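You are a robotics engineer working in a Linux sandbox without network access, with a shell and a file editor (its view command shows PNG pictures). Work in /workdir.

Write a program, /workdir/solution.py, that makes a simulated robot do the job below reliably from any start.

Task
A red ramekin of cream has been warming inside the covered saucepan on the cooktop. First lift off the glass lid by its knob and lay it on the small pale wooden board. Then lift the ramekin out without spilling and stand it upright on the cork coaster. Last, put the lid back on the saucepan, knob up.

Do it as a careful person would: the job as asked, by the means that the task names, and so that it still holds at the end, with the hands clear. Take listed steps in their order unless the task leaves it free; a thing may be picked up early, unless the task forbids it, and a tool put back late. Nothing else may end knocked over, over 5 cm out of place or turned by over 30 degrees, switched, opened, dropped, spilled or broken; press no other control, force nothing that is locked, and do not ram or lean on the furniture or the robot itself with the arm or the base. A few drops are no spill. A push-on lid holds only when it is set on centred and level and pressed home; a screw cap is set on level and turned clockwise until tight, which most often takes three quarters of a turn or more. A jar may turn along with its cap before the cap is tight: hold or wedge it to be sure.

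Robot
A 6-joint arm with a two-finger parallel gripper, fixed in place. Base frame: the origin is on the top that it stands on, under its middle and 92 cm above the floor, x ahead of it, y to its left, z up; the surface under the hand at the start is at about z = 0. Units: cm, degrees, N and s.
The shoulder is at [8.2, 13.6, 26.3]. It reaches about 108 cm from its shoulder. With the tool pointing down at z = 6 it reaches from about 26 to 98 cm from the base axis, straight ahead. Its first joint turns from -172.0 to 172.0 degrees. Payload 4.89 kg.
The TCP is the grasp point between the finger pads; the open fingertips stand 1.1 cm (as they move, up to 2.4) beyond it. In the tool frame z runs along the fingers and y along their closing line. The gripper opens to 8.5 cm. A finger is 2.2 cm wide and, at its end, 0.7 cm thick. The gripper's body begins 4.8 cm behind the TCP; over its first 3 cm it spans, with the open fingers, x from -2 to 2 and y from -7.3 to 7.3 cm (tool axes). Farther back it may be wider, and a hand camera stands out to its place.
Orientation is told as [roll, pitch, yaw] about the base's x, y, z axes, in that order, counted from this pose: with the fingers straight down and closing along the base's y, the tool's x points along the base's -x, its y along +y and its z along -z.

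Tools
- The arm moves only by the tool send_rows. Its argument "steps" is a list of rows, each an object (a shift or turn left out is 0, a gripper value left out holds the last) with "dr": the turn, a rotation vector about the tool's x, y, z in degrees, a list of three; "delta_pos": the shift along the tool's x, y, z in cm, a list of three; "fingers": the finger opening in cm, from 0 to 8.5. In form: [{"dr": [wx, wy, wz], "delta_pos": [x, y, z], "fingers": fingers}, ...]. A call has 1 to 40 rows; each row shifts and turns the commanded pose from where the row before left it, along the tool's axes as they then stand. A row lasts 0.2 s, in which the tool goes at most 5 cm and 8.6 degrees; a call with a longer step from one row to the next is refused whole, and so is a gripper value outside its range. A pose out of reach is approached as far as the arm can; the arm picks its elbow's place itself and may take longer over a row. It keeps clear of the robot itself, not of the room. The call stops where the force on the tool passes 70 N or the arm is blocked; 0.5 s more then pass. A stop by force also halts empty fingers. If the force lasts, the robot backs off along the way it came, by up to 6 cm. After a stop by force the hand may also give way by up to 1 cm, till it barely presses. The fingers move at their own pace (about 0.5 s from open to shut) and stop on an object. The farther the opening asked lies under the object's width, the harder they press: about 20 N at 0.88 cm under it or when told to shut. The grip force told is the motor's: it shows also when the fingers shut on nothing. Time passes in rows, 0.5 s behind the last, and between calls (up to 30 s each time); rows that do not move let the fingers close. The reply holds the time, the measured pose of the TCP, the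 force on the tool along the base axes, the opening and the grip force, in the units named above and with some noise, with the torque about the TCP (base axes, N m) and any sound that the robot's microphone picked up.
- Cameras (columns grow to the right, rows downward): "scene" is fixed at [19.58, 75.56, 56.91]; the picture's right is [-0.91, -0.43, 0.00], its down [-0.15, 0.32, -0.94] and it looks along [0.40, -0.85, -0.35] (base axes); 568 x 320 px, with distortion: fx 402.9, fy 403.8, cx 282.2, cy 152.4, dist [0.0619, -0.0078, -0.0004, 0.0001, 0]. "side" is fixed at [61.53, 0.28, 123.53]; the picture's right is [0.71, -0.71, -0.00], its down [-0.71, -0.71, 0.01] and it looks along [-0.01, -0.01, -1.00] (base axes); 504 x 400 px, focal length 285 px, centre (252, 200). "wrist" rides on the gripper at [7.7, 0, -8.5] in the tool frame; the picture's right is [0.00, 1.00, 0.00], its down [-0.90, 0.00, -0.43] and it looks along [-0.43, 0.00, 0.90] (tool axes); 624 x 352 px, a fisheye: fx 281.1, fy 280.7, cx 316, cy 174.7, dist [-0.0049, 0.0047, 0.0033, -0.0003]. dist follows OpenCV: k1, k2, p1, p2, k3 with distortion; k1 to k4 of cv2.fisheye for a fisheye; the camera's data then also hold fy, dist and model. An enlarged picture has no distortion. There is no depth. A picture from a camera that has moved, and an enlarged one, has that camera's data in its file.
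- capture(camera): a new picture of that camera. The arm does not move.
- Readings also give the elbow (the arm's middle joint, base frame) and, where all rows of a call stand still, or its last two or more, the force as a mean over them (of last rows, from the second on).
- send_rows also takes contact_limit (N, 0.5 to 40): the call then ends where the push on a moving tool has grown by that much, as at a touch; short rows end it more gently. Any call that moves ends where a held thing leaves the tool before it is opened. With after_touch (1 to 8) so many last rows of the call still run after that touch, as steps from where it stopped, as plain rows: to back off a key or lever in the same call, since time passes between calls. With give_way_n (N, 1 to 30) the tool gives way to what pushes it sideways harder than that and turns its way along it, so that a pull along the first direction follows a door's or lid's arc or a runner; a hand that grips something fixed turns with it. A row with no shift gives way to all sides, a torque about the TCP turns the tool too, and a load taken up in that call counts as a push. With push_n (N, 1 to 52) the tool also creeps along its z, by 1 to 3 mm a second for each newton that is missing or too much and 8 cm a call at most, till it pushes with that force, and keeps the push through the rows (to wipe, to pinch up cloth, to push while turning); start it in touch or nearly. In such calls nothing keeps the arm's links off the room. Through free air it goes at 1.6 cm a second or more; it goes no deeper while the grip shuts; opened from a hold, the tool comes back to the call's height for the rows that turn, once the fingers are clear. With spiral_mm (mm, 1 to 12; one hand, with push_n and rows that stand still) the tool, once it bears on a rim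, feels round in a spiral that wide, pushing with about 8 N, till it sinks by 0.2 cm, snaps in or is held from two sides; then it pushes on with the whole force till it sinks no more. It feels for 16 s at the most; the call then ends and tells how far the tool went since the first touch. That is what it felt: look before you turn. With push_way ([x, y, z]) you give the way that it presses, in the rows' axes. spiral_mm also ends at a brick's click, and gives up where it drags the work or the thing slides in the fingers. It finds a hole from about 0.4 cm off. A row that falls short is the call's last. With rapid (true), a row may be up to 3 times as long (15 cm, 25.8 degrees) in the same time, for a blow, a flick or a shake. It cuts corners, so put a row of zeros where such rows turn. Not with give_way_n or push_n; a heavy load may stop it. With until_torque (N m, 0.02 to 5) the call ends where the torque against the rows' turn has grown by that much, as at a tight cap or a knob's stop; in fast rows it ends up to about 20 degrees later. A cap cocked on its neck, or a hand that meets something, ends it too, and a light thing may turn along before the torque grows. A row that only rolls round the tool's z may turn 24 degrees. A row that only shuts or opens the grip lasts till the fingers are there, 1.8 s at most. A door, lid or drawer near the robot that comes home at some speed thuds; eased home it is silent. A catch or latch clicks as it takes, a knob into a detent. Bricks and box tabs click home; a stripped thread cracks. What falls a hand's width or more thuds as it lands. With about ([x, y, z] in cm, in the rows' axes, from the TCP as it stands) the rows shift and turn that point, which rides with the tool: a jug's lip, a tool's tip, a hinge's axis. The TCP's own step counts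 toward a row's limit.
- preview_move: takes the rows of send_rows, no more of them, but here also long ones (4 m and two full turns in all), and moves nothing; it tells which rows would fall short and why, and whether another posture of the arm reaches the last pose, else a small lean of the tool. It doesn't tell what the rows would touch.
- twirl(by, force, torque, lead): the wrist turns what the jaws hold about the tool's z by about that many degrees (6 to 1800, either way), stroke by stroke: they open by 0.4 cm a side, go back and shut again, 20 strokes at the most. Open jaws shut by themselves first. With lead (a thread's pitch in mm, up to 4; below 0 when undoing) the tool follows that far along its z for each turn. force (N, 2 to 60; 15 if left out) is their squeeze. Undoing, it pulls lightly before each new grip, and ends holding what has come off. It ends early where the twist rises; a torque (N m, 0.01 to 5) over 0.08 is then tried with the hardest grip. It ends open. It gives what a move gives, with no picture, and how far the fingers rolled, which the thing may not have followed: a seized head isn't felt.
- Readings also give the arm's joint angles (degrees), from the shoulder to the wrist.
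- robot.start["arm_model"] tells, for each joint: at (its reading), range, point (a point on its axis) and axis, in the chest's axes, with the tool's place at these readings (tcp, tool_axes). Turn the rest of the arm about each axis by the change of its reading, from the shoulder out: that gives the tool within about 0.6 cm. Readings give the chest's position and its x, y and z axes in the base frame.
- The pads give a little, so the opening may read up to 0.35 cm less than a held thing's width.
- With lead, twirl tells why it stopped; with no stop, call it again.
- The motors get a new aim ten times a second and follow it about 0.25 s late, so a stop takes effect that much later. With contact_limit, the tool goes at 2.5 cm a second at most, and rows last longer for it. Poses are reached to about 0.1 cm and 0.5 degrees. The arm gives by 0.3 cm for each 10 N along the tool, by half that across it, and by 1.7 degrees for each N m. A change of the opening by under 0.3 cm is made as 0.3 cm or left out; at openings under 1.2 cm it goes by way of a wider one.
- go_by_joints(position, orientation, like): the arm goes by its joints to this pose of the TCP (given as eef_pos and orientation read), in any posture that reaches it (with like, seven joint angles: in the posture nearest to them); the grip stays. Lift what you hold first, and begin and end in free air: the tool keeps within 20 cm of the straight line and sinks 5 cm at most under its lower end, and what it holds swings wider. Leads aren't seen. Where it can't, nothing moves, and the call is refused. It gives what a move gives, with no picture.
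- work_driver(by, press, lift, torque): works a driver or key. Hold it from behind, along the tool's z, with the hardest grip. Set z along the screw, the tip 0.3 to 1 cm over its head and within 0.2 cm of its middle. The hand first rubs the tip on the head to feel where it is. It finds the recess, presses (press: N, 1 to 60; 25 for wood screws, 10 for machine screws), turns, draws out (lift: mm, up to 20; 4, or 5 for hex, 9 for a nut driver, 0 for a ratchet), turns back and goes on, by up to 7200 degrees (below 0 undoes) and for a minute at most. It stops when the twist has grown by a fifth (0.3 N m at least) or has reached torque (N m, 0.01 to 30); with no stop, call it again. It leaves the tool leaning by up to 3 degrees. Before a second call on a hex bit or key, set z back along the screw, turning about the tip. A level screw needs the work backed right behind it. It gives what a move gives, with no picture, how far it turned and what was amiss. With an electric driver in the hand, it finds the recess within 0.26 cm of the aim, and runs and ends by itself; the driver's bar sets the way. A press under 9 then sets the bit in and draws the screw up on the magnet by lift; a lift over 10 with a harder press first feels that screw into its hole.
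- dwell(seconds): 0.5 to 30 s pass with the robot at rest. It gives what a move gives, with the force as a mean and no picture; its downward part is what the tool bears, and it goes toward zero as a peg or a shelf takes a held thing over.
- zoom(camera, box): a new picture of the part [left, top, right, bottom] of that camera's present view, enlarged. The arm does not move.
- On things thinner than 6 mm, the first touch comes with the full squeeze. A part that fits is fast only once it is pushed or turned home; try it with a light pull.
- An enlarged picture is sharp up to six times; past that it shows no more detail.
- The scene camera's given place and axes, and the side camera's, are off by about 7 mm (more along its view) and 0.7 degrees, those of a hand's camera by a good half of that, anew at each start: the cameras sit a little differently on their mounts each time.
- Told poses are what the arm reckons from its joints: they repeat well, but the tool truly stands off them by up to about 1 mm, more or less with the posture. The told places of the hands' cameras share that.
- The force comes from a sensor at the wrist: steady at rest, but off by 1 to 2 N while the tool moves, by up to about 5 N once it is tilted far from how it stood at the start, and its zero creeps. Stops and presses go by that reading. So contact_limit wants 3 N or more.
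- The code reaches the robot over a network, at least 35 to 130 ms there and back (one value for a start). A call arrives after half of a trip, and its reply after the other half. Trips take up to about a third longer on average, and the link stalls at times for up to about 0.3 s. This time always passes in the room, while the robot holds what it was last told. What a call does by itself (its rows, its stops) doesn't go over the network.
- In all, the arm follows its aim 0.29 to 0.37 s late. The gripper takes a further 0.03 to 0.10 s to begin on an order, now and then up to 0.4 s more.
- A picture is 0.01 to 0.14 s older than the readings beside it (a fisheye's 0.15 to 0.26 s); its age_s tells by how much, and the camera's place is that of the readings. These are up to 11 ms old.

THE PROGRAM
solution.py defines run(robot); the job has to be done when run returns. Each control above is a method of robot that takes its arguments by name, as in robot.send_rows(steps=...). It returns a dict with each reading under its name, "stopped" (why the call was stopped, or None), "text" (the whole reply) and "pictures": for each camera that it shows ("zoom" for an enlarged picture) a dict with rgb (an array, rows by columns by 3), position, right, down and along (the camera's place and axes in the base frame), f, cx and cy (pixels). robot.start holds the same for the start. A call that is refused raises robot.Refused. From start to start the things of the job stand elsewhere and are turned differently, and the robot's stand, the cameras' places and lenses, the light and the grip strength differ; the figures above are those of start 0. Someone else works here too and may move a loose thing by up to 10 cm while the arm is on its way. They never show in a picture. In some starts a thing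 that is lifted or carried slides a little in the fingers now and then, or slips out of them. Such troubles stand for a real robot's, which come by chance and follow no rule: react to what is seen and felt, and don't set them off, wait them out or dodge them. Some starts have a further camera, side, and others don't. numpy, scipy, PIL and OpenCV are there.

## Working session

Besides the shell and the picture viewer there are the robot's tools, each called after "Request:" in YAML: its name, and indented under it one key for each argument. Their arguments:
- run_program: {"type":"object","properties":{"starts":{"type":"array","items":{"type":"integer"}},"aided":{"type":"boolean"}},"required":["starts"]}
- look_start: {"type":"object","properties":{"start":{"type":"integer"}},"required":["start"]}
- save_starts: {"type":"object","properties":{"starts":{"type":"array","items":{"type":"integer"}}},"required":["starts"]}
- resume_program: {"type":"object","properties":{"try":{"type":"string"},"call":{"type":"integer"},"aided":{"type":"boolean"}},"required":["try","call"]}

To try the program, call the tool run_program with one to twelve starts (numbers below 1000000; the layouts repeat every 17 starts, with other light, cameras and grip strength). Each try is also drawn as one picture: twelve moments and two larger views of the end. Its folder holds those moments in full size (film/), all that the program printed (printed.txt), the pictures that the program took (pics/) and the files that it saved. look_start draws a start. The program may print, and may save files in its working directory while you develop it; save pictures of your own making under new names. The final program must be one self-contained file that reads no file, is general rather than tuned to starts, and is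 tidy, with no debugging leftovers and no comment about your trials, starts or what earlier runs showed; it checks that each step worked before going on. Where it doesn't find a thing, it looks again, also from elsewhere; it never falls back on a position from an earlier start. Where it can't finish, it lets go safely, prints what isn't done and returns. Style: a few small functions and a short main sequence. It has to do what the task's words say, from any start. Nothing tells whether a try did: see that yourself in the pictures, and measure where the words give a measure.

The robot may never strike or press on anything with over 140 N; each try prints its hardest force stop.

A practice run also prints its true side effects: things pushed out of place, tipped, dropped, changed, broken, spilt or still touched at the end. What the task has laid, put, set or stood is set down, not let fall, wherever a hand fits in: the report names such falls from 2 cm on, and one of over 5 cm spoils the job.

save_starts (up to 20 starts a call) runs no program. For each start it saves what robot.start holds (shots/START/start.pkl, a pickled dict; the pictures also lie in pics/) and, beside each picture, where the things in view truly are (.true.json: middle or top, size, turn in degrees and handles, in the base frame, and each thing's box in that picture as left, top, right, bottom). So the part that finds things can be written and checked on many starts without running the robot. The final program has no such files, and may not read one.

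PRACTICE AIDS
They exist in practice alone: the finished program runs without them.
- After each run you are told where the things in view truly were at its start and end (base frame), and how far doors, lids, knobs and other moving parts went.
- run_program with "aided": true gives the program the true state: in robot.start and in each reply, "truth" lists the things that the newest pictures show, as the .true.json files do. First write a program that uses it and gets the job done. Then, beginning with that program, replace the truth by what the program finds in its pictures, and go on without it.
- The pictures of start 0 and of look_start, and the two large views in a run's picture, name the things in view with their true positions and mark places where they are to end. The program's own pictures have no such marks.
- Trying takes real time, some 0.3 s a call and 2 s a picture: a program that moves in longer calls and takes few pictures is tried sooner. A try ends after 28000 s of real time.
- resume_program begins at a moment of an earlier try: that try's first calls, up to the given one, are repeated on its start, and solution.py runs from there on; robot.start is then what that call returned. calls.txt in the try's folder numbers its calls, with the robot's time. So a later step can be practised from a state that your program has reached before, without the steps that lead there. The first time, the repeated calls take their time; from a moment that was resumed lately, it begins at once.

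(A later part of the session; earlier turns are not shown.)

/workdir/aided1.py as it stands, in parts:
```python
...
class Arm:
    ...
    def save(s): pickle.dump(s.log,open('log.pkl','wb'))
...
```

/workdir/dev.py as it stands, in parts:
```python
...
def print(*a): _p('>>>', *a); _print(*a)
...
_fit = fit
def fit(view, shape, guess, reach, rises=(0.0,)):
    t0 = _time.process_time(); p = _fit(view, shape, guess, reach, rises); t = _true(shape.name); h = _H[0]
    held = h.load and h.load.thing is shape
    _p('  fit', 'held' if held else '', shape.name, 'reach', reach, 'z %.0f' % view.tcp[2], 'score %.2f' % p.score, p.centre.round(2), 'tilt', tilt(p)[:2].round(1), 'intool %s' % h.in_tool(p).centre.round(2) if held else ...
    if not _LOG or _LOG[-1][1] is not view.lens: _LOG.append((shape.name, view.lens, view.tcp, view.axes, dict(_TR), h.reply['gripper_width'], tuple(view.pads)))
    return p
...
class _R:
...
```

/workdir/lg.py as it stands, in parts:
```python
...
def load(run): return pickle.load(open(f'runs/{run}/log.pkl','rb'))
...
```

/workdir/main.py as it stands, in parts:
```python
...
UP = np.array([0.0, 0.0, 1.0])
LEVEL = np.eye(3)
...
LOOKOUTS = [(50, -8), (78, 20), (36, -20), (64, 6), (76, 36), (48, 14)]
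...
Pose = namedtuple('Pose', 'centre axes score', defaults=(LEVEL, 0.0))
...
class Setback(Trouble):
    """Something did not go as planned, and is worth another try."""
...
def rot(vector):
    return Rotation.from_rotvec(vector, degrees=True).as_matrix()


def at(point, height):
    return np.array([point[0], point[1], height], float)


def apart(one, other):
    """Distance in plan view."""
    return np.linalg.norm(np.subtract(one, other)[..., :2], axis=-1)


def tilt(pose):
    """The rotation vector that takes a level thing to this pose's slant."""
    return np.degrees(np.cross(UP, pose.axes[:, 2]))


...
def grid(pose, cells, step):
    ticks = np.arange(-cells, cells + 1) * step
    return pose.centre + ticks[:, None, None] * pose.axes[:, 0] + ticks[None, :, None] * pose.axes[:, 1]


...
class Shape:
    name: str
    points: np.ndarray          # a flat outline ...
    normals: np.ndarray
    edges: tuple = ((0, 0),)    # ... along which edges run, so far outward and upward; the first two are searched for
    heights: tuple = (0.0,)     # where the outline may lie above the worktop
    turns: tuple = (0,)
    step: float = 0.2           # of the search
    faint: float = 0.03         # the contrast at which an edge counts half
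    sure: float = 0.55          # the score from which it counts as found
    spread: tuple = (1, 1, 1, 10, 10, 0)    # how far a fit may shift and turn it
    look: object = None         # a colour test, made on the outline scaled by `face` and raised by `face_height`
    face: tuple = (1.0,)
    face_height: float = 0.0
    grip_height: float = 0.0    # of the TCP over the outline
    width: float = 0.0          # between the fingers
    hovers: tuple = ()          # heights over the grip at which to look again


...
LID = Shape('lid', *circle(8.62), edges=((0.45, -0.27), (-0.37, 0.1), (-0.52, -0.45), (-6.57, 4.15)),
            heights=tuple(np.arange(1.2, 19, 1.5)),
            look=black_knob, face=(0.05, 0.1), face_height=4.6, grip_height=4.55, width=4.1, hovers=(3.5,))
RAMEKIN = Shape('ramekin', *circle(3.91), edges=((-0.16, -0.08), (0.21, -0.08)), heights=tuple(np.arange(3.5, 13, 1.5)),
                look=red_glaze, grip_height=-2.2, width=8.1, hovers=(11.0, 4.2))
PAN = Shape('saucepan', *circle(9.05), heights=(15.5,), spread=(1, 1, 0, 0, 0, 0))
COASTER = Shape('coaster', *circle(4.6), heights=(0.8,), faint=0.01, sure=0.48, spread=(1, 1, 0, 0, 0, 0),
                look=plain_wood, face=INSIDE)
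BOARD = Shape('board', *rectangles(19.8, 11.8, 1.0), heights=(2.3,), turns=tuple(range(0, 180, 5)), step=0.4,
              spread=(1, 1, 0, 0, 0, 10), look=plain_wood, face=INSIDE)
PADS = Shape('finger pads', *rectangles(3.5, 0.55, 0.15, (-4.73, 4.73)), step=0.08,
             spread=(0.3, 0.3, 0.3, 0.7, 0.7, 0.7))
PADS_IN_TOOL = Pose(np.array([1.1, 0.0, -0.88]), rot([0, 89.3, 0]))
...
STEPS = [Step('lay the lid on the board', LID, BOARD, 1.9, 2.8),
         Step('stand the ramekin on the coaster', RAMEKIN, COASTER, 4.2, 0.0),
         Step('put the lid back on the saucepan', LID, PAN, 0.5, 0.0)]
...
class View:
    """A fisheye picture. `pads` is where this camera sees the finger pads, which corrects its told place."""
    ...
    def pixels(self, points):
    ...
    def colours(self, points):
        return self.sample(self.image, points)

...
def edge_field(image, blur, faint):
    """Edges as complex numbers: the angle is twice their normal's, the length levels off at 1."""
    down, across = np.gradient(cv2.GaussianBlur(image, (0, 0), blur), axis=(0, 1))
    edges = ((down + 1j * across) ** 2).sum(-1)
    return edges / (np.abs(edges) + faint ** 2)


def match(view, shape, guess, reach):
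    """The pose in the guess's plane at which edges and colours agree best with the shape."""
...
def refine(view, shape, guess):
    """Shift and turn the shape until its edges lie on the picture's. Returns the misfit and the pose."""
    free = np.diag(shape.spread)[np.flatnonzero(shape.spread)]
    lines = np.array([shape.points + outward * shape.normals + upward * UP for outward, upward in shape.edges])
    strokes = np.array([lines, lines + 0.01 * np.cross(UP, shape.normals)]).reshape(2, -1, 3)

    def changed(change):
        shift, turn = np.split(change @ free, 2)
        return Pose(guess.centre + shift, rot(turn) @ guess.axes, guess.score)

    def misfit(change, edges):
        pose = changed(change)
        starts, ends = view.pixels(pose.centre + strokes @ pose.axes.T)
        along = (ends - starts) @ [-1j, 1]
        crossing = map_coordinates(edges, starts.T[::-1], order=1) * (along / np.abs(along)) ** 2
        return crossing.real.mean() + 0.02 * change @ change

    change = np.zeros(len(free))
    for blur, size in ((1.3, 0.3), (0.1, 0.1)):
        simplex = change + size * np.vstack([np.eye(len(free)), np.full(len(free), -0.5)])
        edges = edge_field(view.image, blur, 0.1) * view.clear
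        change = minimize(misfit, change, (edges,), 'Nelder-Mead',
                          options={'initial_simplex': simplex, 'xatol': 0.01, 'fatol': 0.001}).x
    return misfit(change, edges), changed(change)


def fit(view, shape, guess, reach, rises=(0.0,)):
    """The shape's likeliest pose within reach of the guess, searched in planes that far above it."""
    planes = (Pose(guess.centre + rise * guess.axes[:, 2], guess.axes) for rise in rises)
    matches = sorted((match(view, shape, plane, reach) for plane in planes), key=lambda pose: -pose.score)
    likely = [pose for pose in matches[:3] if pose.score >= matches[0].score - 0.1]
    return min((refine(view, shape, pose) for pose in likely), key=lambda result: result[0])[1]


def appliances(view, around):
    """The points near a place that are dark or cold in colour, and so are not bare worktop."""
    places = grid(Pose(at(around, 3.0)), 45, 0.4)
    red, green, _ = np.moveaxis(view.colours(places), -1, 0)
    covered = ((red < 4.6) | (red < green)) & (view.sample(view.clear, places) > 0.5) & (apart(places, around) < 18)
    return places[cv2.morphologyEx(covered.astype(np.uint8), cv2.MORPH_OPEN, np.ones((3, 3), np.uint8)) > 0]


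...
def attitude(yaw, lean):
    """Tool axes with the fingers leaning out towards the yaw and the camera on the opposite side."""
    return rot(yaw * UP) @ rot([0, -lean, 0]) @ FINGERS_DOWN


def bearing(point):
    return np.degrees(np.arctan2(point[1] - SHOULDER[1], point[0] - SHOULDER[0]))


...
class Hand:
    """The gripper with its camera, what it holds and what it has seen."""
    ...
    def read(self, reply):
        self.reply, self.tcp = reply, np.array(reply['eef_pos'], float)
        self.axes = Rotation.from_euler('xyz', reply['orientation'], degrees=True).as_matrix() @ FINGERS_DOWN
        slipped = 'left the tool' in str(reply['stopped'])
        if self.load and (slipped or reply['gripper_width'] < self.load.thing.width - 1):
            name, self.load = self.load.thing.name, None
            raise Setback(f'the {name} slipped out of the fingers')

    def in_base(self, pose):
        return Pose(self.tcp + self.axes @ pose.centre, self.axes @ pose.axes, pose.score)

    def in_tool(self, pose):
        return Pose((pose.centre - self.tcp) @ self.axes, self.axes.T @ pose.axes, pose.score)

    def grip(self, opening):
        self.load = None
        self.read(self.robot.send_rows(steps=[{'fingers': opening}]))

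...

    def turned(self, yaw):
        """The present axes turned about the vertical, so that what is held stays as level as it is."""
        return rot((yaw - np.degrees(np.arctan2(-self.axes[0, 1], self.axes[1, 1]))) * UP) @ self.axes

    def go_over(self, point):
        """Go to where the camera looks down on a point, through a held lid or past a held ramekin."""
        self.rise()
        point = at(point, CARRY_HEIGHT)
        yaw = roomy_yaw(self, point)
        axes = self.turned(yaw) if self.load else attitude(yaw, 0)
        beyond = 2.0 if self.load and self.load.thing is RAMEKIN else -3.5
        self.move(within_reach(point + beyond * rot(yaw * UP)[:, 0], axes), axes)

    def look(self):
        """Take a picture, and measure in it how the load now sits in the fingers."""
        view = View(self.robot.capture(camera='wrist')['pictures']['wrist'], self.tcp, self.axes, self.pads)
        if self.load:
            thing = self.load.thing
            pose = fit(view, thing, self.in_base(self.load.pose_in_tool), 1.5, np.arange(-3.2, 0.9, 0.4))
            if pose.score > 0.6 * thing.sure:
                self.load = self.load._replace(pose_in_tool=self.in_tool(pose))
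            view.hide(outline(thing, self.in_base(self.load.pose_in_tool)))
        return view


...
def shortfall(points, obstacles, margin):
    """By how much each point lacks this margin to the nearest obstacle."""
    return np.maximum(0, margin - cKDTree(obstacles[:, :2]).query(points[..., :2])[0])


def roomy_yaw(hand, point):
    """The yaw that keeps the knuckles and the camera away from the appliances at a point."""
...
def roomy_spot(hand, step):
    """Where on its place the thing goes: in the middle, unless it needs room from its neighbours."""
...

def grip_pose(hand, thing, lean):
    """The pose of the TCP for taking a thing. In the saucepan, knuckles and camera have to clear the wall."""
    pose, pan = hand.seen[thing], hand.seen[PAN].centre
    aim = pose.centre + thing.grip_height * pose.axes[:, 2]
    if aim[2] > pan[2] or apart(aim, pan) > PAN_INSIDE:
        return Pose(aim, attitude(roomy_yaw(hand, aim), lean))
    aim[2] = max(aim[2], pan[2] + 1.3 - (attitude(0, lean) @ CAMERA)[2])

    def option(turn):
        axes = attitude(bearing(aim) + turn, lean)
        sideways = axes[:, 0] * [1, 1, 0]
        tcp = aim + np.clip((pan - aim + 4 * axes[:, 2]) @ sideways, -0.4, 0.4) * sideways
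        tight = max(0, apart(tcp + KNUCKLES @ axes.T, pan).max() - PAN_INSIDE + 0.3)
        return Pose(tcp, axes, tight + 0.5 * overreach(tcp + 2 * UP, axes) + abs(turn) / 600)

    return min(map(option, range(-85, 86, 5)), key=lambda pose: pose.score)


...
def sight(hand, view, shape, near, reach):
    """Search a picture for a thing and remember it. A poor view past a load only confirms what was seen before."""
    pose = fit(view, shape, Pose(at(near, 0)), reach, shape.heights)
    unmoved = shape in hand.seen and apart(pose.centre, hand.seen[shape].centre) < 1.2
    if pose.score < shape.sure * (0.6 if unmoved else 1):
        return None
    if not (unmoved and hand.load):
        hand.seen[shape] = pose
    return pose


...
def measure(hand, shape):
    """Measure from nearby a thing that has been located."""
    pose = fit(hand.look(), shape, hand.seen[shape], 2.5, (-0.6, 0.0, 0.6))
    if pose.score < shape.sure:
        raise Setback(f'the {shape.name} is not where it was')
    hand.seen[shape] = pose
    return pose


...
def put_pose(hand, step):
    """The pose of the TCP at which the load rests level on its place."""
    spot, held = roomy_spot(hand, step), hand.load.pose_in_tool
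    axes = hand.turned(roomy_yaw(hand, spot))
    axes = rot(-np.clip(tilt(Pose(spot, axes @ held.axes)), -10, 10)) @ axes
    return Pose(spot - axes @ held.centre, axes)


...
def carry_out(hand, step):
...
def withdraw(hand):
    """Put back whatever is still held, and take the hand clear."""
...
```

```bash
cd /workdir; python3 - <<'E'
s=open('main.py').read()
def rep(a,b):
    global s
    assert s.count(a)==1,(a,s.count(a))
    s=s.replace(a,b)
rep('''def appliances(view, around):''','''def fit_resting(view, shape, guess, reach, rises):
    """Like `fit`, but a thing that matches poorly is also tried at a slant, as it may lie after a fall."""
    pose = fit(view, shape, guess, reach, rises)
    if shape.slants and pose.score < 0.75:
        planes = (Pose(pose.centre + rise * UP, rot(turn * UP) @ rot([slant, 0, 0]))
                  for slant in shape.slants for turn in range(0, 360, 30) for rise in (-1.5, 0, 1.5))
        slanted = max((match(view, shape, plane, 4) for plane in planes), key=lambda pose: pose.score)
        if slanted.score > pose.score:
            return fit(view, shape, slanted, 1, (-0.6, 0.0, 0.6))
    return pose


def appliances(view, around):''')
rep('''    turns: tuple = (0,)
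''','''    turns: tuple = (0,)
    slants: tuple = ()
''')
rep('''            heights=tuple(np.arange(1.2, 19, 1.5)),
''','''            heights=tuple(np.arange(1.2, 19, 1.5)), slants=(12, 24),
''')
open('main.py','w').write(s)
E
cat > t35.py <<'E'
import pickle,glob,numpy as np,time
from main import *
np.set_printoptions(precision=2,suppress=True,linewidth=200)
pads=Pose(*pickle.load(open('runs/013_start17/log.pkl','rb'))[-1][6])
D=[(s[0],View(s[1],s[2],s[3],pads),s[4]['saucepan lid']) for s in pickle.load(open('runs/020_start17/shots.pkl','rb')) if s[0]!='held']
D+=[('27 '+('over' if l[2][2]>30 else 'hover'),View(l[1],l[2],l[3],Pose(*l[6])),l[4]['saucepan lid']) for l in pickle.load(open('runs/013_start27/log.pkl','rb')) if l[0]=='lid' and l[4]['saucepan lid']['tilt']>10][:7]
last=None
for tag,v,t in D:
    k,c=np.array(t['handles'][0]),np.array(t['centre']); n=(k-c)/np.linalg.norm(k-c)
    t0=time.time()
    if v.tcp[2]>30: a=(Pose(at(k,0)+[4,3,0]),12,LID.heights)
    else: a=(last,2.5,(-.6,0,.6))
    q=fit(v,LID,*a); p=fit_resting(v,LID,*a)
    if v.tcp[2]>30: last=p
    print(tag,t['tilt'],np.degrees(np.cross(UP,n))[:2].round(),'plain %.2f'%q.score,tilt(q)[:2].round(),'| %.2f'%p.score,tilt(p)[:2].round(),p.centre+4.1*p.axes[:,2]-k,'%.1fs'%(time.time()-t0))
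E
python3 t35.py
```

```text
rise 15 [-15.  -3.] plain 0.78 [-14.  -3.] | 0.78 [-14.  -3.] [ 0.04 -0.27 -0.18] 1.3s
over 15 [-15.  -3.] plain 0.79 [-14.  -3.] | 0.79 [-14.  -3.] [ 0.03 -0.28 -0.14] 1.2s
hover 15 [-15.  -3.] plain 0.81 [-14.  -4.] | 0.81 [-14.  -4.] [-0.1  -0.03  0.05] 0.4s
aligned 15 [-15.  -3.] plain 0.84 [-15.  -4.] | 0.84 [-15.  -4.] [-0.07  0.02  0.03] 0.4s
rise 16 [-5. 15.] plain 0.71 [-3. 14.] | 0.83 [-3. 14.] [ 0.09 -0.26 -0.4 ] 2.2s
over 16 [-5. 15.] plain 0.66 [-3. 14.] | 0.84 [-3. 14.] [ 0.09 -0.28 -0.37] 2.6s
hover 16 [-5. 15.] plain 0.86 [-3. 15.] | 0.86 [-3. 15.] [ 0.02 -0.07  0.11] 0.4s
aligned 16 [-5. 15.] plain 0.68 [-4. 15.] | 0.75 [-4. 15.] [ 0.06 -0.08  0.05] 1.6s
rise 27 [ 19. -19.] plain 0.38 [ 17. -18.] | 0.81 [ 19. -18.] [ 0.1  -0.12 -0.61] 2.4s
over 27 [ 19. -19.] plain 0.78 [ 17. -18.] | 0.78 [ 17. -18.] [ 0.21 -0.09 -0.26] 1.5s
hover 27 [ 19. -19.] plain 0.72 [ 18. -19.] | 0.76 [ 18. -19.] [0.01 0.02 0.02] 1.5s
aligned 27 [ 19. -19.] plain 0.88 [ 18. -19.] | 0.88 [ 18. -19.] [-0.05  0.03  0.04] 0.4s
rise 19 [  5. -17.] plain 0.57 [  3. -18.] | 0.80 [  3. -18.] [ 0.03 -0.18 -0.43] 2.1s
over 19 [  5. -17.] plain 0.56 [  2. -14.] | 0.74 [  3. -19.] [-0.07 -0.16 -0.14] 2.1s
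hover 19 [  5. -17.] plain 0.71 [  3. -19.] | 0.72 [  3. -19.] [-0.06  0.    0.  ] 1.4s
aligned 19 [  5. -17.] plain 0.72 [  3. -19.] | 0.80 [ -1. -24.] [-0.3   0.72 -0.67] 1.3s
27 over 18 [-15.  10.] plain 0.52 [-14.  10.] | 0.72 [-16.  10.] [-0.12 -0.12 -0.3 ] 2.6s
27 over 18 [-15.  10.] plain 0.43 [-15.   9.] | 0.57 [-18.  11.] [ 0.42 -0.14 -1.19] 2.2s
27 over 18 [-15.  10.] plain 0.66 [-15.  10.] | 0.88 [-15.  11.] [-0.2  -0.48 -0.44] 2.5s
27 over 18 [-15.  10.] plain 0.64 [-4.  1.] | 0.83 [-15.   9.] [-0.26 -0.28 -0.28] 1.9s
27 hover 18 [-15.  10.] plain 0.71 [-15.   9.] | 0.71 [-15.   9.] [-0.05  0.   -0.03] 1.1s
27 over 18 [-15.  10.] plain 0.66 [-3. -0.] | 0.84 [-15.   9.] [-0.27 -0.26 -0.3 ] 1.8s
27 hover 18 [-15.  10.] plain 0.71 [-15.   9.] | 0.71 [-15.   9.] [-0.07 -0.02 -0.05] 1.1s
```

```bash
cd /workdir; python3 - <<'E'
import re
s=open('main.py').read()
def rep(a,b):
    global s
    assert s.count(a)==1,(a,s.count(a))
    s=s.replace(a,b)
i=s.index('def fit(view'); j=s.index('def appliances(view')
s=s[:i]+'''def fit(view, shape, guess, reach, rises=(0.0,), slants=()):
    """The shape's likeliest pose within reach of the guess, searched in planes that far above it.

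    If it matches poorly there, it is also tried at the given slants, as it may lie after a fall.
    """
    def ranked(planes, within):
        return sorted((match(view, shape, plane, within) for plane in planes), key=lambda pose: -pose.score)[:3]

    matches = ranked((Pose(guess.centre + rise * guess.axes[:, 2], guess.axes) for rise in rises), reach)
    if matches[0].score < 0.75:
        matches += ranked((Pose(matches[0].centre + rise * UP, rot(turn * UP) @ rot([slant, 0, 0]))
                           for slant in slants for turn in range(0, 360, 30) for rise in (-1, 0, 1, 2)), 4)
    likely = [pose for pose in matches if pose.score >= max(other.score for other in matches) - 0.1]
    return min((refine(view, shape, pose) for pose in likely), key=lambda result: result[0])[1]


'''+s[j:]
rep("reach, shape.heights)\n","reach, shape.heights, shape.slants)\n")
rep("2.5, (-0.6, 0.0, 0.6))","2.5, (-0.6, 0.0, 0.6), shape.slants)")
open('main.py','w').write(s)
s=open('dev.py').read()
rep("def fit(view, shape, guess, reach, rises=(0.0,)):","def fit(view, shape, guess, reach, rises=(0.0,), slants=()):")
rep("_fit(view, shape, guess, reach, rises)","_fit(view, shape, guess, reach, rises, slants)")
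open('dev.py','w').write(s)
E
sed -i 's/p=fit_resting(v,LID,\*a)/p=fit(v,LID,*a,LID.slants)/' t35.py; python3 t35.py | cut -d'|' -f2 | paste - - 
cat > t36.py <<'E'
# lid search on all logged empty-handed high views: positives and negatives
import pickle,glob,numpy as np,time
from multiprocessing import Pool
from main import *
np.set_printoptions(precision=2,suppress=True,linewidth=200)
def job(f):
    out=[]
    for l in pickle.load(open(f,'rb')):
        if l[5]<8.4 or l[2][2]<30 or l[0]=='finger pads' or len(l)<7 or 'saucepan lid' not in l[4]: continue
        v=View(l[1],l[2],l[3],Pose(*l[6])); t=l[4]['saucepan lid']; c=np.array(t['centre'])-1.7*UP
        near=l[2]+3.5*rot(bearing(l[2])*UP)[:,0]
        q=fit(v,LID,Pose(at(near,0)),25,LID.heights); p=fit(v,LID,Pose(at(near,0)),25,LID.heights,LID.slants)
        out.append((f[5:-8],l[0],apart(c,near),q.score,apart(q.centre,c),p.score,apart(p.centre,c),np.linalg.norm(tilt(p)),t['tilt'],p.centre))
    return out
with Pool(4) as P: R=sum(P.map(job,[f for f in sorted(glob.glob('runs/0*/log.pkl')) if 'runs/009'<f<'runs/014']),[])
print(len(R))
neg=[r for r in R if r[6]>3]; pos=[r for r in R if r[6]<=3]
print('neg',len(neg))
for r in sorted(neg,key=lambda r:-r[5])[:10]: print(r[0],r[1],np.array(r[2:9]),r[9])
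print('pos',len(pos))
for r in sorted(pos,key=lambda r:-abs(r[7]-r[8]))[:8]: print(r[0],r[1],np.array(r[2:9]),r[9])
E
nproc; OMP_NUM_THREADS=1 python3 t36.py
```

```text
 0.78 [-14.  -3.] [ 0.04 -0.27 -0.18] 1.1s	 0.79 [-14.  -3.] [ 0.03 -0.28 -0.14] 1.1s
 0.81 [-14.  -4.] [-0.1  -0.03  0.05] 0.4s	 0.84 [-15.  -4.] [-0.07  0.02  0.03] 0.3s
 0.82 [-4. 14.] [ 0.08 -0.24 -0.4 ] 2.1s	 0.83 [-4. 14.] [ 0.09 -0.27 -0.36] 2.0s
 0.86 [-3. 15.] [ 0.02 -0.07  0.11] 0.4s	 0.68 [-4. 15.] [ 0.06 -0.08  0.05] 2.1s
 0.79 [ 17. -18.] [ 0.02 -0.09 -0.21] 3.3s	 0.78 [ 17. -18.] [ 0.21 -0.09 -0.26] 2.1s
 0.72 [ 18. -19.] [0.01 0.02 0.04] 0.8s	 0.88 [ 18. -19.] [-0.05  0.03  0.04] 0.6s
 0.79 [  3. -18.] [ 0.01 -0.17 -0.38] 3.5s	 0.76 [  3. -19.] [-0.03 -0.17 -0.23] 2.4s
 0.72 [  3. -19.] [-0.06  0.01  0.01] 2.0s	 0.75 [  3. -19.] [-0.08  0.01 -0.01] 0.8s
 0.74 [-16.  10.] [-0.09 -0.12 -0.35] 3.3s	 0.57 [-16.   7.] [ 1.14 -0.08 -1.96] 3.2s
 0.66 [-15.  10.] [-0.3  -0.31 -0.01] 1.7s	 0.78 [-15.   9.] [-0.25 -0.29 -0.37] 2.8s
 0.71 [-14.  10.] [ 0.01 -0.1  -0.41] 1.9s	 0.76 [-15.   9.] [-0.26 -0.27 -0.42] 2.5s
 0.70 [-13.   9.] [-0.04 -0.1  -0.55] 1.5s	
2
227
neg 105
010_start6 ramekin [27.12  0.82 31.25  0.82 31.25  0.17  0.  ] [98.05 13.45 15.41]
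013_start27 ramekin [33.18  0.81 38.28  0.81 38.28  1.59  0.  ] [98.09 13.49 15.39]
009_start27 ramekin [32.84  0.79 37.9   0.79 37.9   0.58  0.  ] [98.1  13.42 15.52]
010_start0 ramekin [50.71  0.67 50.81  0.72 50.76  9.58  0.  ] [90.36 21.57 16.62]
013_start45 ramekin [37.93  0.72 59.02  0.72 59.02  2.34  0.  ] [108.16  33.34  10.49]
013_start45 ramekin [37.98  0.71 59.05  0.71 59.05  2.61  0.  ] [108.15  33.41  10.5 ]
011_start23 ramekin [26.7   0.69 30.48  0.69 30.48  2.83  0.  ] [97.15 14.14 16.84]
009_start45 ramekin [37.84  0.69 58.94  0.69 58.94  2.6   0.  ] [108.19  33.31  10.51]
009_start23 ramekin [26.59  0.68 30.46  0.68 30.46  1.38  0.  ] [97.64 13.56 16.27]
009_start24 ramekin [34.07  0.66 54.64  0.66 54.64  1.62  0.  ] [107.98  33.12  10.38]
pos 122
009_start24 coaster [29.13  0.52  3.17  0.6   1.1   9.17  0.  ] [58.26  8.09  4.96]
011_start23 saucepan [5.69 0.89 0.14 0.89 0.14 2.   0.  ] [98.3  13.61 15.97]
009_start23 saucepan [5.71 0.9  0.09 0.9  0.09 1.84 0.  ] [98.28 13.57 15.96]
009_start27 lid [20.98  0.64  0.89  0.64  0.89  1.79  0.  ] [98.9  13.3  15.27]
009_start23 lid [5.67 0.9  0.12 0.9  0.12 1.74 0.  ] [98.2  13.64 15.98]
011_start23 lid [5.66 0.89 0.13 0.89 0.13 1.68 0.  ] [98.22 13.64 15.98]
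013_start27 lid [21.14  0.64  0.78  0.64  0.78  1.59  0.  ] [98.74 13.25 15.36]
013_start45 saucepan [0.03 0.86 0.19 0.86 0.19 1.45 0.  ] [91.28 20.86 15.97]
```

```bash
cd /workdir; cat > t37.py <<'E'
import pickle,glob,numpy as np,time
from multiprocessing import Pool
from main import *
def rings(v,p,faint):
    sh=LID; e=edge_field(v.image,0.7,faint); out=[]
    for o,u in sh.edges:
        line=sh.points+o*sh.normals+u*UP
        a,b=v.pixels(p.centre+np.array([line,line+0.01*np.cross(UP,sh.normals)])@p.axes.T)
        al=(b-a)@[-1j,1]
        out.append(-(map_coordinates(e,a.T[::-1],order=1)*(al/abs(al))**2).real.mean())
    return out
def job(f):
    out=[]
    for l in pickle.load(open(f,'rb')):
        if l[5]<8.4 or l[2][2]<30 or l[0]=='finger pads' or len(l)<7 or 'saucepan lid' not in l[4]: continue
        v=View(l[1],l[2],l[3],Pose(*l[6])); t=l[4]['saucepan lid']; c=np.array(t['centre'])-1.7*UP
        near=l[2]+3.5*rot(bearing(l[2])*UP)[:,0]
        p=fit(v,LID,Pose(at(near,0)),25,LID.heights)
        if p.score>0.5:
            pl=grid(Pose(p.centre+4.2*p.axes[:,2],p.axes),40,0.1)
            out.append((f[5:-8],apart(p.centre,c)<3,p.score,p.centre,rings(v,p,0.03),(np.exp(v.colours(pl))-20).clip(0,255).astype(np.uint8),p,l))
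    return out
with Pool(2) as P: R=sum(P.map(job,[f for f in sorted(glob.glob('runs/0*/log.pkl')) if 'runs/009'<f<'runs/014']),[])
pickle.dump([r[:6]+(tuple(r[6]),r[7]) for r in R],open('t37.pkl','wb'))
E
OMP_NUM_THREADS=1 python3 t37.py; python3 - <<'E'
import pickle,numpy as np
from PIL import Image
np.set_printoptions(precision=2,suppress=True,linewidth=200)
R=pickle.load(open('/workdir/t37.pkl','rb'))
G={'on pan':[r for r in R if r[1] and r[3][2]>10],'on board':[r for r in R if r[1] and r[3][2]<10],'false':[r for r in R if not r[1]]}
o=Image.new('RGB',(81*16,81*6))
for j,(k,g) in enumerate(G.items()):
    a=np.array([[r[2]]+r[4] for r in g]); print(k,len(g),'\n',np.percentile(a,[0,10,50,90,100],axis=0))
    for i,r in enumerate(g[::max(1,len(g)//32+1)][:32]): o.paste(Image.fromarray(r[5]),(81*(i%16),81*(2*j+i//16)))
o.save('/workdir/v.png')
E
```

```text
on pan 65 
 [[0.64 0.66 0.51 0.59 0.54]
 [0.74 0.79 0.76 0.79 0.82]
 [0.87 0.93 0.83 0.95 0.9 ]
 [0.9  0.97 0.89 0.96 0.96]
 [0.9  0.98 0.92 0.96 0.97]]
on board 55 
 [[ 0.52  0.62  0.63  0.6  -0.04]
 [ 0.66  0.66  0.77  0.7   0.17]
 [ 0.85  0.87  0.87  0.87  0.98]
 [ 0.87  0.91  0.91  0.91  0.98]
 [ 0.9   0.91  0.92  0.93  0.99]]
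false 19 
 [[ 0.52  0.38  0.38  0.44 -0.08]
 [ 0.53  0.39  0.4   0.47 -0.03]
 [ 0.66  0.57  0.65  0.54  0.02]
 [ 0.79  0.9   0.75  0.73  0.13]
 [ 0.82  0.92  0.8   0.81  0.71]]
```

View /workdir/v.png

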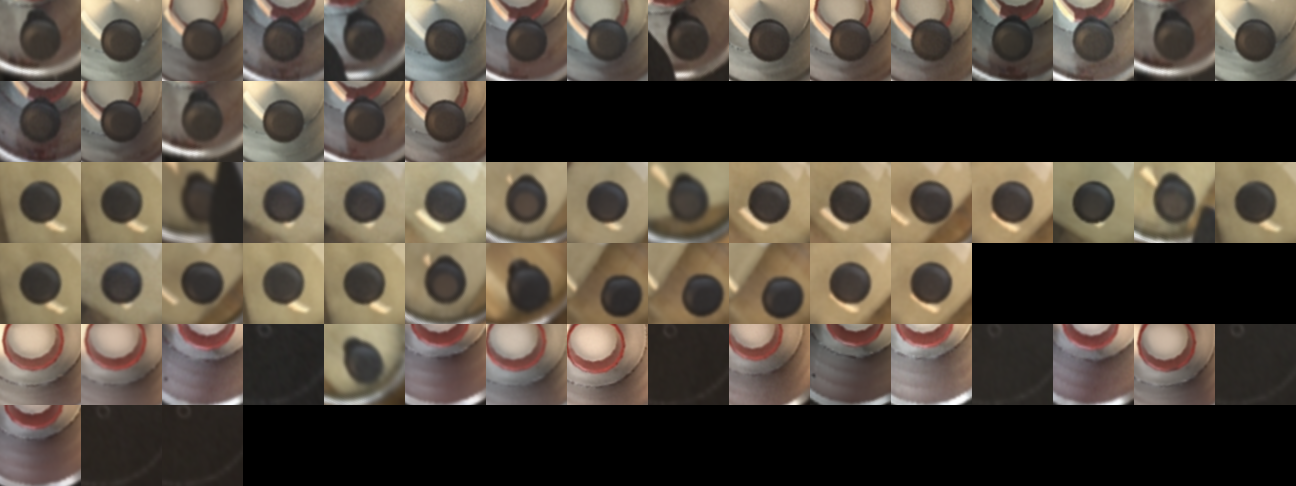

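```bash
cd /workdir; python3 - <<'E'
s=open('main.py').read()
def rep(a,b):
    global s
    assert s.count(a)==1,(a,s.count(a))
    s=s.replace(a,b)
rep('''    def misfit(change, edges):
        pose = changed(change)
''','''    def support(change, edges):
        pose = changed(change)
''')
rep('''        return crossing.real.mean() + 0.02 * change @ change
''','''        return -crossing.real.reshape(len(lines), -1).mean(1)

    def misfit(change, edges):
        return 0.02 * change @ change - support(change, edges).mean()
''')
rep('''    return misfit(change, edges), changed(change)
''','''    weakest = support(change, edge_field(view.image, 0.7, shape.faint)).min()
    return misfit(change, edges), changed(change)._replace(score=min(guess.score, weakest + 0.3))
''')
rep('''Returns the misfit and the pose."""''','''Returns the misfit and the pose.

    An edge that the picture lacks lowers the score: without its knob, the lid looks much like the open saucepan.
    """''')
rep('''            name, self.load = self.load.thing.name, None
            raise Setback(f'the {name} slipped out of the fingers')
''','''            thing = self.load.thing
            self.seen[thing], self.load = Pose(self.tcp), None
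            raise Setback(f'the {thing.name} slipped out of the fingers')
''')
rep('''    def turned(self, yaw):
        """The present axes turned about the vertical, so that what is held stays as level as it is."""
        return rot((yaw - np.degrees(np.arctan2(-self.axes[0, 1], self.axes[1, 1]))) * UP) @ self.axes
''','''    def levelled(self, yaw):
        """The tool axes at this yaw in which the load hangs level."""
        axes = rot(-tilt(self.in_base(self.load.pose_in_tool))) @ self.axes
        return rot((yaw - np.degrees(np.arctan2(-axes[0, 1], axes[1, 1]))) * UP) @ axes
''')
rep("axes = self.turned(yaw) if","axes = self.levelled(yaw) if")
rep('''    spot, held = roomy_spot(hand, step), hand.load.pose_in_tool
    axes = hand.turned(roomy_yaw(hand, spot))
    axes = rot(-np.clip(tilt(Pose(spot, axes @ held.axes)), -10, 10)) @ axes
    return Pose(spot - axes @ held.centre, axes)
''','''    spot = roomy_spot(hand, step)
    axes = hand.levelled(roomy_yaw(hand, spot))
    return Pose(spot - axes @ hand.load.pose_in_tool.centre, axes)
''')
rep('''def grip_pose(hand, thing, lean):''','''def roomy_slant(hand, pose):
    """The turn that lines the hand up with a thing lying at a slant, as far as there is room for the wrist."""
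    for slant in (tilt(pose), tilt(pose) / 2):
        if np.linalg.norm(slant) > 5 and not shortfall(pose.centre + 23 * rot(slant)[:, 2], hand.obstacles, 4.5):
            return rot(slant)
    return LEVEL


def grip_pose(hand, thing, lean):''')
rep("Pose(aim, attitude(roomy_yaw(hand, aim), lean))","Pose(aim, roomy_slant(hand, pose) @ attitude(roomy_yaw(hand, aim), lean))")
open('main.py','w').write(s)
E
python3 t35.py | cut -d'|' -f2 | paste - - ; python3 - <<'E'
import sys; sys.path.insert(0,'/workdir')
import pickle,numpy as np,glob
import main
from main import *
R=pickle.load(open('/workdir/t37.pkl','rb'))
out=[]
for r in R:
    if not r[1]:
        l=r[7]; v=View(l[1],l[2],l[3],Pose(*l[6])); out.append(fit(v,LID,Pose(at(r[3],0)),5,LID.heights,LID.slants).score)
print('false',np.round(out,2))
# every logged fit of a thing at its true place: does the new cap lower the score?
N={'lid':('saucepan lid',-1.7,LID),'ramekin':('ramekin',2.1,RAMEKIN),'board':('wooden trivet',.8,BOARD),'coaster':('cork coaster',.4,COASTER)}
res={}
for f in sorted(glob.glob('/workdir/runs/01[13]*/log.pkl')):
    for l in pickle.load(open(f,'rb')):
        if l[0] in N and N[l[0]][0] in l[4]:
            n,dz,sh=N[l[0]]; t=l[4][n]
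            if t['tilt']>8 or apart(t['centre'],l[2])>15: continue
            v=View(l[1],l[2],l[3],Pose(*l[6])); g=Pose(np.array(t['centre'])+dz*UP)
            m=max(match(v,sh,Pose(g.centre+r*UP),1.5).score for r in ((-.4,0,.4) if sh.hovers else (0,))); p=fit(v,sh,g,1.5,(-.4,0,.4) if sh.hovers else (0,))
            res.setdefault((l[0],l[5]<8.3,l[2][2]>30),[]).append((m,p.score))
for k,a in sorted(res.items()):
    a=np.array(a); print(k,len(a),'min score',a.min(0).round(2),'largest drop',(a[:,0]-a[:,1]).max().round(2))
E
```

```text
 0.78 [-14.  -3.] [ 0.04 -0.27 -0.18] 1.2s	 0.79 [-14.  -3.] [ 0.03 -0.28 -0.14] 1.2s
 0.81 [-14.  -4.] [-0.1  -0.03  0.05] 0.4s	 0.84 [-15.  -4.] [-0.07  0.02  0.03] 0.4s
 0.82 [-4. 14.] [ 0.08 -0.24 -0.4 ] 2.2s	 0.83 [-4. 14.] [ 0.09 -0.27 -0.36] 2.1s
 0.86 [-3. 15.] [ 0.02 -0.07  0.11] 0.4s	 0.68 [-4. 15.] [ 0.06 -0.08  0.05] 1.8s
 0.79 [ 17. -18.] [ 0.02 -0.09 -0.21] 2.3s	 0.78 [ 17. -18.] [ 0.21 -0.09 -0.26] 1.4s
 0.72 [ 18. -19.] [0.01 0.02 0.04] 0.5s	 0.88 [ 18. -19.] [-0.05  0.03  0.04] 0.4s
 0.79 [  3. -18.] [ 0.01 -0.17 -0.38] 2.2s	 0.76 [  3. -19.] [-0.03 -0.17 -0.23] 2.0s
 0.72 [  3. -19.] [-0.06  0.01  0.01] 1.6s	 0.75 [  3. -19.] [-0.08  0.01 -0.01] 0.6s
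 0.74 [-16.  10.] [-0.09 -0.12 -0.35] 2.3s	 0.57 [-16.   7.] [ 1.14 -0.08 -1.96] 2.3s
 0.66 [-15.  10.] [-0.3  -0.31 -0.01] 1.4s	 0.78 [-15.   9.] [-0.25 -0.29 -0.37] 2.2s
 0.63 [-14.  10.] [ 0.01 -0.1  -0.41] 1.6s	 0.76 [-15.   9.] [-0.26 -0.27 -0.42] 2.4s
 0.70 [-13.   9.] [-0.04 -0.1  -0.55] 1.8s	
false [0.19 0.41 0.35 0.31 0.73 0.41 0.4  0.42 0.32 0.22 0.35 0.42 0.28 0.43
 0.28 0.37 0.3  0.31 0.32]
('board', False, np.True_) 17 min score [0.18 0.18] largest drop 0.0
('coaster', False, np.True_) 18 min score [0.03 0.03] largest drop 0.0
('lid', False, np.False_) 27 min score [0.81 0.75] largest drop 0.09
('lid', False, np.True_) 21 min score [0.82 0.82] largest drop 0.07
('lid', True, np.False_) 21 min score [0.49 0.48] largest drop 0.09
('lid', True, np.True_) 15 min score [0.52 0.49] largest drop 0.07
('ramekin', False, np.False_) 23 min score [0.73 0.73] largest drop 0.03
('ramekin', False, np.True_) 8 min score [0.86 0.85] largest drop 0.01
('ramekin', True, np.False_) 11 min score [0.61 0.61] largest drop 0.07
('ramekin', True, np.True_) 7 min score [0.61 0.61] largest drop 0.06
```

```bash
cd /workdir; cp main.py main_v3.py; cat main.py dev.py > solution.py; awk 'length>120{print FILENAME": "FNR": "length}' main.py
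```

```text
(no output)
```

Request:
run_program:
  starts: [27,5]
  aided: true

```text
start 27: the program ran to its end; ended at 200 s after 106 calls; force stops 0; side effects: none; picture: runs/021_start27/film.png
truly, at the start (base frame, cm): saucepan lid middle [98.1, 13.7, 17.7], turned -45.0 degrees; wooden trivet middle [65.0, -4.2, 1.5], turned 149.0 degrees; ramekin middle [98.1, 13.7, 8.8], turned -45.0 degrees; cork coaster middle [47.2, -12.7, 0.4], turned -168.0 degrees; saucepan middle [103.9, 7.8, 11.1], turned -45.0 degrees
truly, at the end (base frame, cm): saucepan lid middle [98.0, 13.6, 17.7], turned -48.0 degrees; wooden trivet middle [65.0, -4.1, 1.5], turned 149.0 degrees; ramekin middle [46.8, -12.8, 2.9], turned -94.0 degrees; cork coaster middle [47.2, -12.7, 0.4], turned -168.0 degrees; saucepan middle [103.9, 7.8, 11.1], turned -45.0 degrees; microwave time dial middle [60.8, -32.6, 14.0], turned to 0.0 degrees (shut 0.0, open 240.0); microwave door middle [77.9, -18.5, 13.7], turned to 0.0 degrees (shut 0.0, open 95.0); microwave stop button middle [63.2, -31.6, 6.0], slid to -0.0 (shut 0.0, open 0.3); microwave start button middle [59.8, -35.0, 6.0], slid to -0.0 (shut 0.0, open 0.3)
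truly, parts that move: microwave time dial turns from 0 (shut) to 240 (open) degrees: 0 at the start, 0 to 0 on the way, 0 at the end; microwave door turns from 0 (shut) to 95 (open) degrees: 0 at the start, 0 to 0 on the way, 0 at the end; microwave stop button slides from 0 (shut) to 3 (open) mm: -0 at the start, -0 to -0 on the way, -0 at the end; microwave start button slides from 0 (shut) to 3 (open) mm: -0 at the start, -0 to -0 on the way, -0 at the end; air fryer temperature dial turns from 0 (shut) to 180 (open) degrees: 0 at the start, 0 to 0 on the way, 0 at the end; right cooktop dial turns from 0 (shut) to 150 (open) degrees: 0 at the start, 0 to 0 on the way, 0 at the end; left cooktop dial turns from 0 (shut) to 150 (open) degrees: 0 at the start, 0 to 0 on the way, 0 at the end; air fryer basket slides from 0 (shut) to 190 (open) mm: 0 at the start, 0 to 0 on the way, 0 at the end
Done: lay the lid on the board.
Done: stand the ramekin on the coaster.
Setback: the lid slipped out of the fingers.
Done: put the lid back on the saucepan.

start 5: the program ran to its end; ended at 173 s after 95 calls; force stops 0; side effects: none; picture: runs/021_start5/film.png
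truly, at the start (base frame, cm): saucepan lid middle [87.4, 24.3, 17.7], turned -45.0 degrees; wooden trivet middle [65.1, 2.1, 1.5], turned 46.0 degrees; ramekin middle [87.4, 24.3, 8.8], turned -45.0 degrees; cork coaster middle [41.7, -7.1, 0.4], turned -8.0 degrees; saucepan middle [93.3, 18.4, 11.1], turned -45.0 degrees; microwave door middle [67.3, -7.9, 13.7], turned to 0.0 degrees (shut 0.0, open 95.0); right cooktop dial middle [70.2, 28.9, 5.5], turned to 0.0 degrees (shut 0.0, open 150.0); microwave time dial middle [50.2, -22.0, 14.0], turned to 0.0 degrees (shut 0.0, open 240.0); microwave stop button middle [52.6, -21.0, 6.0], slid to -0.0 (shut 0.0, open 0.3)
truly, at the end (base frame, cm): saucepan lid middle [87.5, 24.4, 17.7], turned -45.0 degrees; wooden trivet middle [65.1, 2.1, 1.5], turned 46.0 degrees; ramekin middle [41.6, -7.2, 2.9], turned -73.0 degrees; cork coaster middle [41.7, -7.1, 0.4], turned -8.0 degrees; saucepan middle [93.3, 18.4, 11.1], turned -45.0 degrees; microwave time dial middle [50.2, -22.0, 14.0], turned to 0.0 degrees (shut 0.0, open 240.0); microwave door middle [67.3, -7.9, 13.7], turned to 0.0 degrees (shut 0.0, open 95.0); microwave stop button middle [52.6, -21.0, 6.0], slid to -0.0 (shut 0.0, open 0.3); microwave start button middle [49.2, -24.4, 6.0], slid to -0.0 (shut 0.0, open 0.3); air fryer temperature dial middle [48.1, -41.9, 27.9], turned to 0.0 degrees (shut 0.0, open 180.0); microwave middle [74.9, -22.5, 13.0], turned -135.0 degrees; air fryer time dial middle [42.0, -48.0, 27.9], turned to 0.0 degrees (shut 0.0, open 180.0); cereal bowl middle [71.6, -40.6, 45.8], turned -124.0 degrees; air fryer middle [46.0, -45.9, 14.9], turned -135.0 degrees; air fryer basket middle [41.2, -41.2, 6.7], slid to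 0.0 (shut 0.0, open 19.0)
truly, parts that move: microwave door turns from 0 (shut) to 95 (open) degrees: 0 at the start, 0 to 0 on the way, 0 at the end; right cooktop dial turns from 0 (shut) to 150 (open) degrees: 0 at the start, 0 to 0 on the way, 0 at the end; microwave time dial turns from 0 (shut) to 240 (open) degrees: 0 at the start, 0 to 0 on the way, 0 at the end; microwave stop button slides from 0 (shut) to 3 (open) mm: -0 at the start, -0 to -0 on the way, -0 at the end; microwave start button slides from 0 (shut) to 3 (open) mm: -0 at the start, -0 to -0 on the way, -0 at the end; air fryer temperature dial turns from 0 (shut) to 180 (open) degrees: 0 at the start, 0 to 0 on the way, 0 at the end; air fryer time dial turns from 0 (shut) to 180 (open) degrees: 0 at the start, 0 to 0 on the way, 0 at the end; air fryer basket slides from 0 (shut) to 190 (open) mm: 0 at the start, 0 to 0 on the way, 0 at the end
Done: lay the lid on the board.
Done: stand the ramekin on the coaster.
Done: put the lid back on the saucepan.
```

```bash
cd /workdir; ls runs | tail -4; awk '/Done: stand/{f=1} f{print}' runs/021_start27/dbg.txt | cut -c1-200 | sed -n 10,45p
```

```text
019_start17
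020_start17
021_start27
021_start5
mv t145 [64.6 -4.4 12.8] ori [0.0, -12.8, -4.6] err [ 0.05 -0.06  0.  ] F [0.3, 1.0, -0.6] T  w 0.0 elb 117.1 stopped in row 7: the held thing left the tool; the commande 
>>> Setback: the lid slipped out of the fingers.
mv t148 [64.6 -4.4 16.8] ori [0.0, -12.7, -4.6] err [ 0.01 -0.02  0.01] F [0.7, 0.3, -0.4] T  w 0.0 elb 115.5  
mv t150 [64.6 -4.5 35. ] ori [0.0, -12.7, -4.6] err [-0.07  0.02 -0.01] F [0.7, 0.4, -0.1] T  w 0.0 elb 101.7  
grip 8.5 8.51 0.1 [0.5, 0.5, 0.0]
mv t154 [61.1 -4.2 35. ] ori [0.0, -0.3, -4.1] err [ 0.03  0.03 -0.04] F [0.6, 0.9, -0.9] T  w 8.51 elb 96.4  
  fit  lid reach 12 z 35 score 0.89 [64.62 -4.68  3.98] tilt [ 0. -0.]  ERR [-0.18 -0.18 -0.22] 0 0.5s
mv t158 [64.6 -4.7 12. ] ori [0.0, -12.7, -4.8] err [-0.08 -0.02  0.01] F [0.7, 0.4, 0.4] T  w 8.51 elb 117.4  
  fit  lid reach 2.5 z 12 score 0.83 [64.78 -4.5   4.2 ] tilt [-0.1  0.3]  ERR [-0.02 -0.    0.  ] 0 0.3s
mv t159 [64.8 -4.5 12.3] ori [-0.3, -13.2, -4.2] err [-0.02 -0.01 -0.01] F [0.8, 0.2, -0.1] T  w 8.51 elb 117.2  
mv t162 [64.8 -4.5  8.8] ori [-0.3, -13.2, -4.2] err [-0.03 -0.02  0.05] F [0.7, 0.1, 0.1] T [0.02, 0.11, 0.0] w 8.51 elb 118.0  
grip 0 4.09 29.0 [0.1, -1.1, -0.4]
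mv t166 [64.8 -4.5 12.8] ori [-0.3, -13.1, -4.2] err [ 0.05 -0.03 -0.04] F [1.5, 0.4, -3.2] T  w 4.09 elb 117.0  
  fit held lid reach 1.5 z 13 score 0.51 [64.82 -4.57  8.24] tilt [-0.2 -0.4] intool [1.02 0.01 4.41] ERR [-0.08 -0.07  0.04] 0 0.3s
mv t169 [64.8 -4.6 16.8] ori [-0.3, -13.2, -4.2] err [ 0.03 -0.01  0.02] F [0.3, -0.2, -2.6] T  w 4.09 elb 115.5  
mv t172 [64.8 -4.6 35. ] ori [-0.3, -13.1, -4.2] err [ 0.07 -0.04  0.01] F [0.9, 0.5, -3.2] T  w 4.09 elb 101.5  
mv t176 [94.5 12.9 35. ] ori [0.3, -12.7, 8.2] err [ 0.03 -0.06  0.09] F [0.7, 0.1, -2.7] T  w 4.09 elb 28.0  
  fit held lid reach 1.5 z 35 score 0.55 [94.5  12.91 30.27] tilt [ 0.7 -0.3] intool [1.08 0.03 4.7 ] ERR [-0.    0.01 -0.03] 1 0.7s
  fit  saucepan reach 12 z 35 score 0.83 [97.96 13.44 15.5 ] tilt [0. 0.]  ERR [-0.05 -0.25  0.  ] 0 0.1s
mv t179 [97.2 13.3 26.8] ori [-0.4, -12.6, 8.3] err [ 0.04  0.02 -0.01] F [0.7, 0.2, -1.9] T  w 4.09 elb 28.4  
  fit held lid reach 1.5 z 27 score 0.56 [97.21 13.34 21.98] tilt [ 0.  -0.3] intool [1.06 0.04 4.71] ERR [ 0.01 -0.06 -0.02] 0 0.5s
  mid saucepan 1.2 0.56 [-0.2  0.2  0. ]
  mid saucepan 12 0.56 [-0.2  0.2  0. ]
mv t181 [98.  13.4 23.3] ori [-0.4, -11.9, 8.3] err [-0.02 -0.05  0.01] F [0.6, 0.5, -3.5] T  w 4.09 elb 27.6  
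mv t184 [98.  13.4 19.3] ori [-0.3, -12.0, 8.3] err [0.02 0.09 1.79] F [1.2, 1.9, -3.0] T [-0.01, 0.05, 0.01] w 4.09 elb 30.1 stopped in row 11: the force on the tool changed by as much  
   !! saucepan lid [97.9, 13.5, 18.0] -> [98.0, 13.6, 17.7] -48.0 0
grip 8.5 8.51 0.1 [0.5, 0.1, 0.0]
mv t188 [98.  13.4 25.7] ori [-0.2, -12.1, 8.3] err [-0.05  0.02 -0.01] F [0.7, 0.3, -0.6] T  w 8.51 elb 24.4  
  fit  lid reach 2.5 z 26 score 0.87 [97.86 13.52 15.95] tilt [-0.2 -0.6]  ERR [-0.14 -0.08 -0.05] 0 0.3s
mv t190 [96.2 13.2 29.7] ori [-0.2, -12.1, 8.3] err [-0.03  0.05  0.02] F [1.1, 0.9, -0.3] T  w 8.51 elb 27.8  
mv t192 [94.4 13.  35. ] ori [-0.2, -12.1, 8.3] err [ 0.04  0.03 -0.02] F [0.6, 0.2, 0.0] T  w 8.51 elb 26.8  
mv t194 [89.2 12.2 35. ] ori [0.0, 0.0, 8.3] err [-0.01  0.02  0.01] F [0.4, 0.4, 0.0] T  w 8.51 elb 22.7  
  fit  saucepan reach 12 z 35 score 0.96 [98.02 13.38 15.5 ] tilt [0. 0.]  ERR [ 0.01 -0.31  0.  ] 0 0.1s
>>> Done: put the lid back on the saucepan.
mv t200 [46.6 -7.4 35. ] ori [-0.5, -0.1, -10.1] err [ 0.11 -0.13  0.1 ] F [0.1, -0.1, -0.3] T  w 8.51 elb 115.1  
```

```bash
cd /workdir; cat > dev5.py <<'E'

def run(robot):
    hand = Hand(_R(robot))
    hand.grip(8.5)
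    hand.go_over(LOOKOUTS[0])
    hand.pads = hand.in_tool(fit(hand.look(), PADS, hand.in_base(PADS_IN_TOOL), 2.5, np.arange(-1.2, 1.3, 0.15)))
    for place, c in ((COASTER, CO), (BOARD, BO)):
        hand.seen[place] = Pose(np.array(c)); hand.go_over(c)
        hand.obstacles = np.vstack([hand.obstacles, appliances(hand.look(), np.array(c))])
    hand.seen[PAN] = Pose(np.array(PA)); hand.seen[LID] = Pose(np.array(LI))
    try:
        carry_out(hand, STEPS[2]); print('done')
    except Trouble as e: print(e)
    withdraw(hand)
E
(cat main.py dev.py dev5.py; echo "CO, BO, PA, LI = (47.2,-12.7,.8), (65,-4.2,2.3), (98.1,13.7,15.5), (78,3.4,35.)") > solution.py
```

```text
(no output)
```

Request:
resume_program:
  try: "013_start27"
  call: 82
  aided: true

```text
start 27: the program ran to its end; ended at 268 s after 53 calls; force stops 0; side effects: none; picture: runs/022_start27/film.png
truly, at the start (base frame, cm): saucepan lid middle [98.1, 13.7, 17.7], turned -45.0 degrees; wooden trivet middle [65.0, -4.2, 1.5], turned 149.0 degrees; ramekin middle [98.1, 13.7, 8.8], turned -45.0 degrees; cork coaster middle [47.2, -12.7, 0.4], turned -168.0 degrees; saucepan middle [103.9, 7.8, 11.1], turned -45.0 degrees
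truly, at the end (base frame, cm): saucepan lid middle [98.1, 13.6, 17.7], turned -73.0 degrees; wooden trivet middle [65.0, -4.2, 1.5], turned 149.0 degrees; ramekin middle [46.8, -13.0, 2.9], turned -94.0 degrees; cork coaster middle [47.2, -12.7, 0.4], turned -168.0 degrees; saucepan middle [104.0, 7.8, 11.1], turned -45.0 degrees; microwave time dial middle [60.8, -32.6, 14.0], turned to 0.0 degrees (shut 0.0, open 240.0); microwave door middle [77.9, -18.5, 13.7], turned to 0.0 degrees (shut 0.0, open 95.0); microwave stop button middle [63.2, -31.6, 6.0], slid to -0.0 (shut 0.0, open 0.3); microwave start button middle [59.8, -35.0, 6.0], slid to -0.0 (shut 0.0, open 0.3)
truly, parts that move: microwave door turns from 0 (shut) to 95 (open) degrees: 0 at the start, 0 to 0 on the way, 0 at the end; microwave time dial turns from 0 (shut) to 240 (open) degrees: 0 at the start, 0 to 0 on the way, 0 at the end; microwave stop button slides from 0 (shut) to 3 (open) mm: -0 at the start, -0 to -0 on the way, -0 at the end; right cooktop dial turns from 0 (shut) to 150 (open) degrees: 0 at the start, 0 to 0 on the way, 0 at the end; microwave start button slides from 0 (shut) to 3 (open) mm: -0 at the start, -0 to -0 on the way, -0 at the end; air fryer temperature dial turns from 0 (shut) to 180 (open) degrees: 0 at the start, 0 to 0 on the way, 0 at the end; left cooktop dial turns from 0 (shut) to 150 (open) degrees: 0 at the start, 0 to 0 on the way, 0 at the end
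Setback: the lid slipped out of the fingers.
Setback: the lid is not where it was.
done
```

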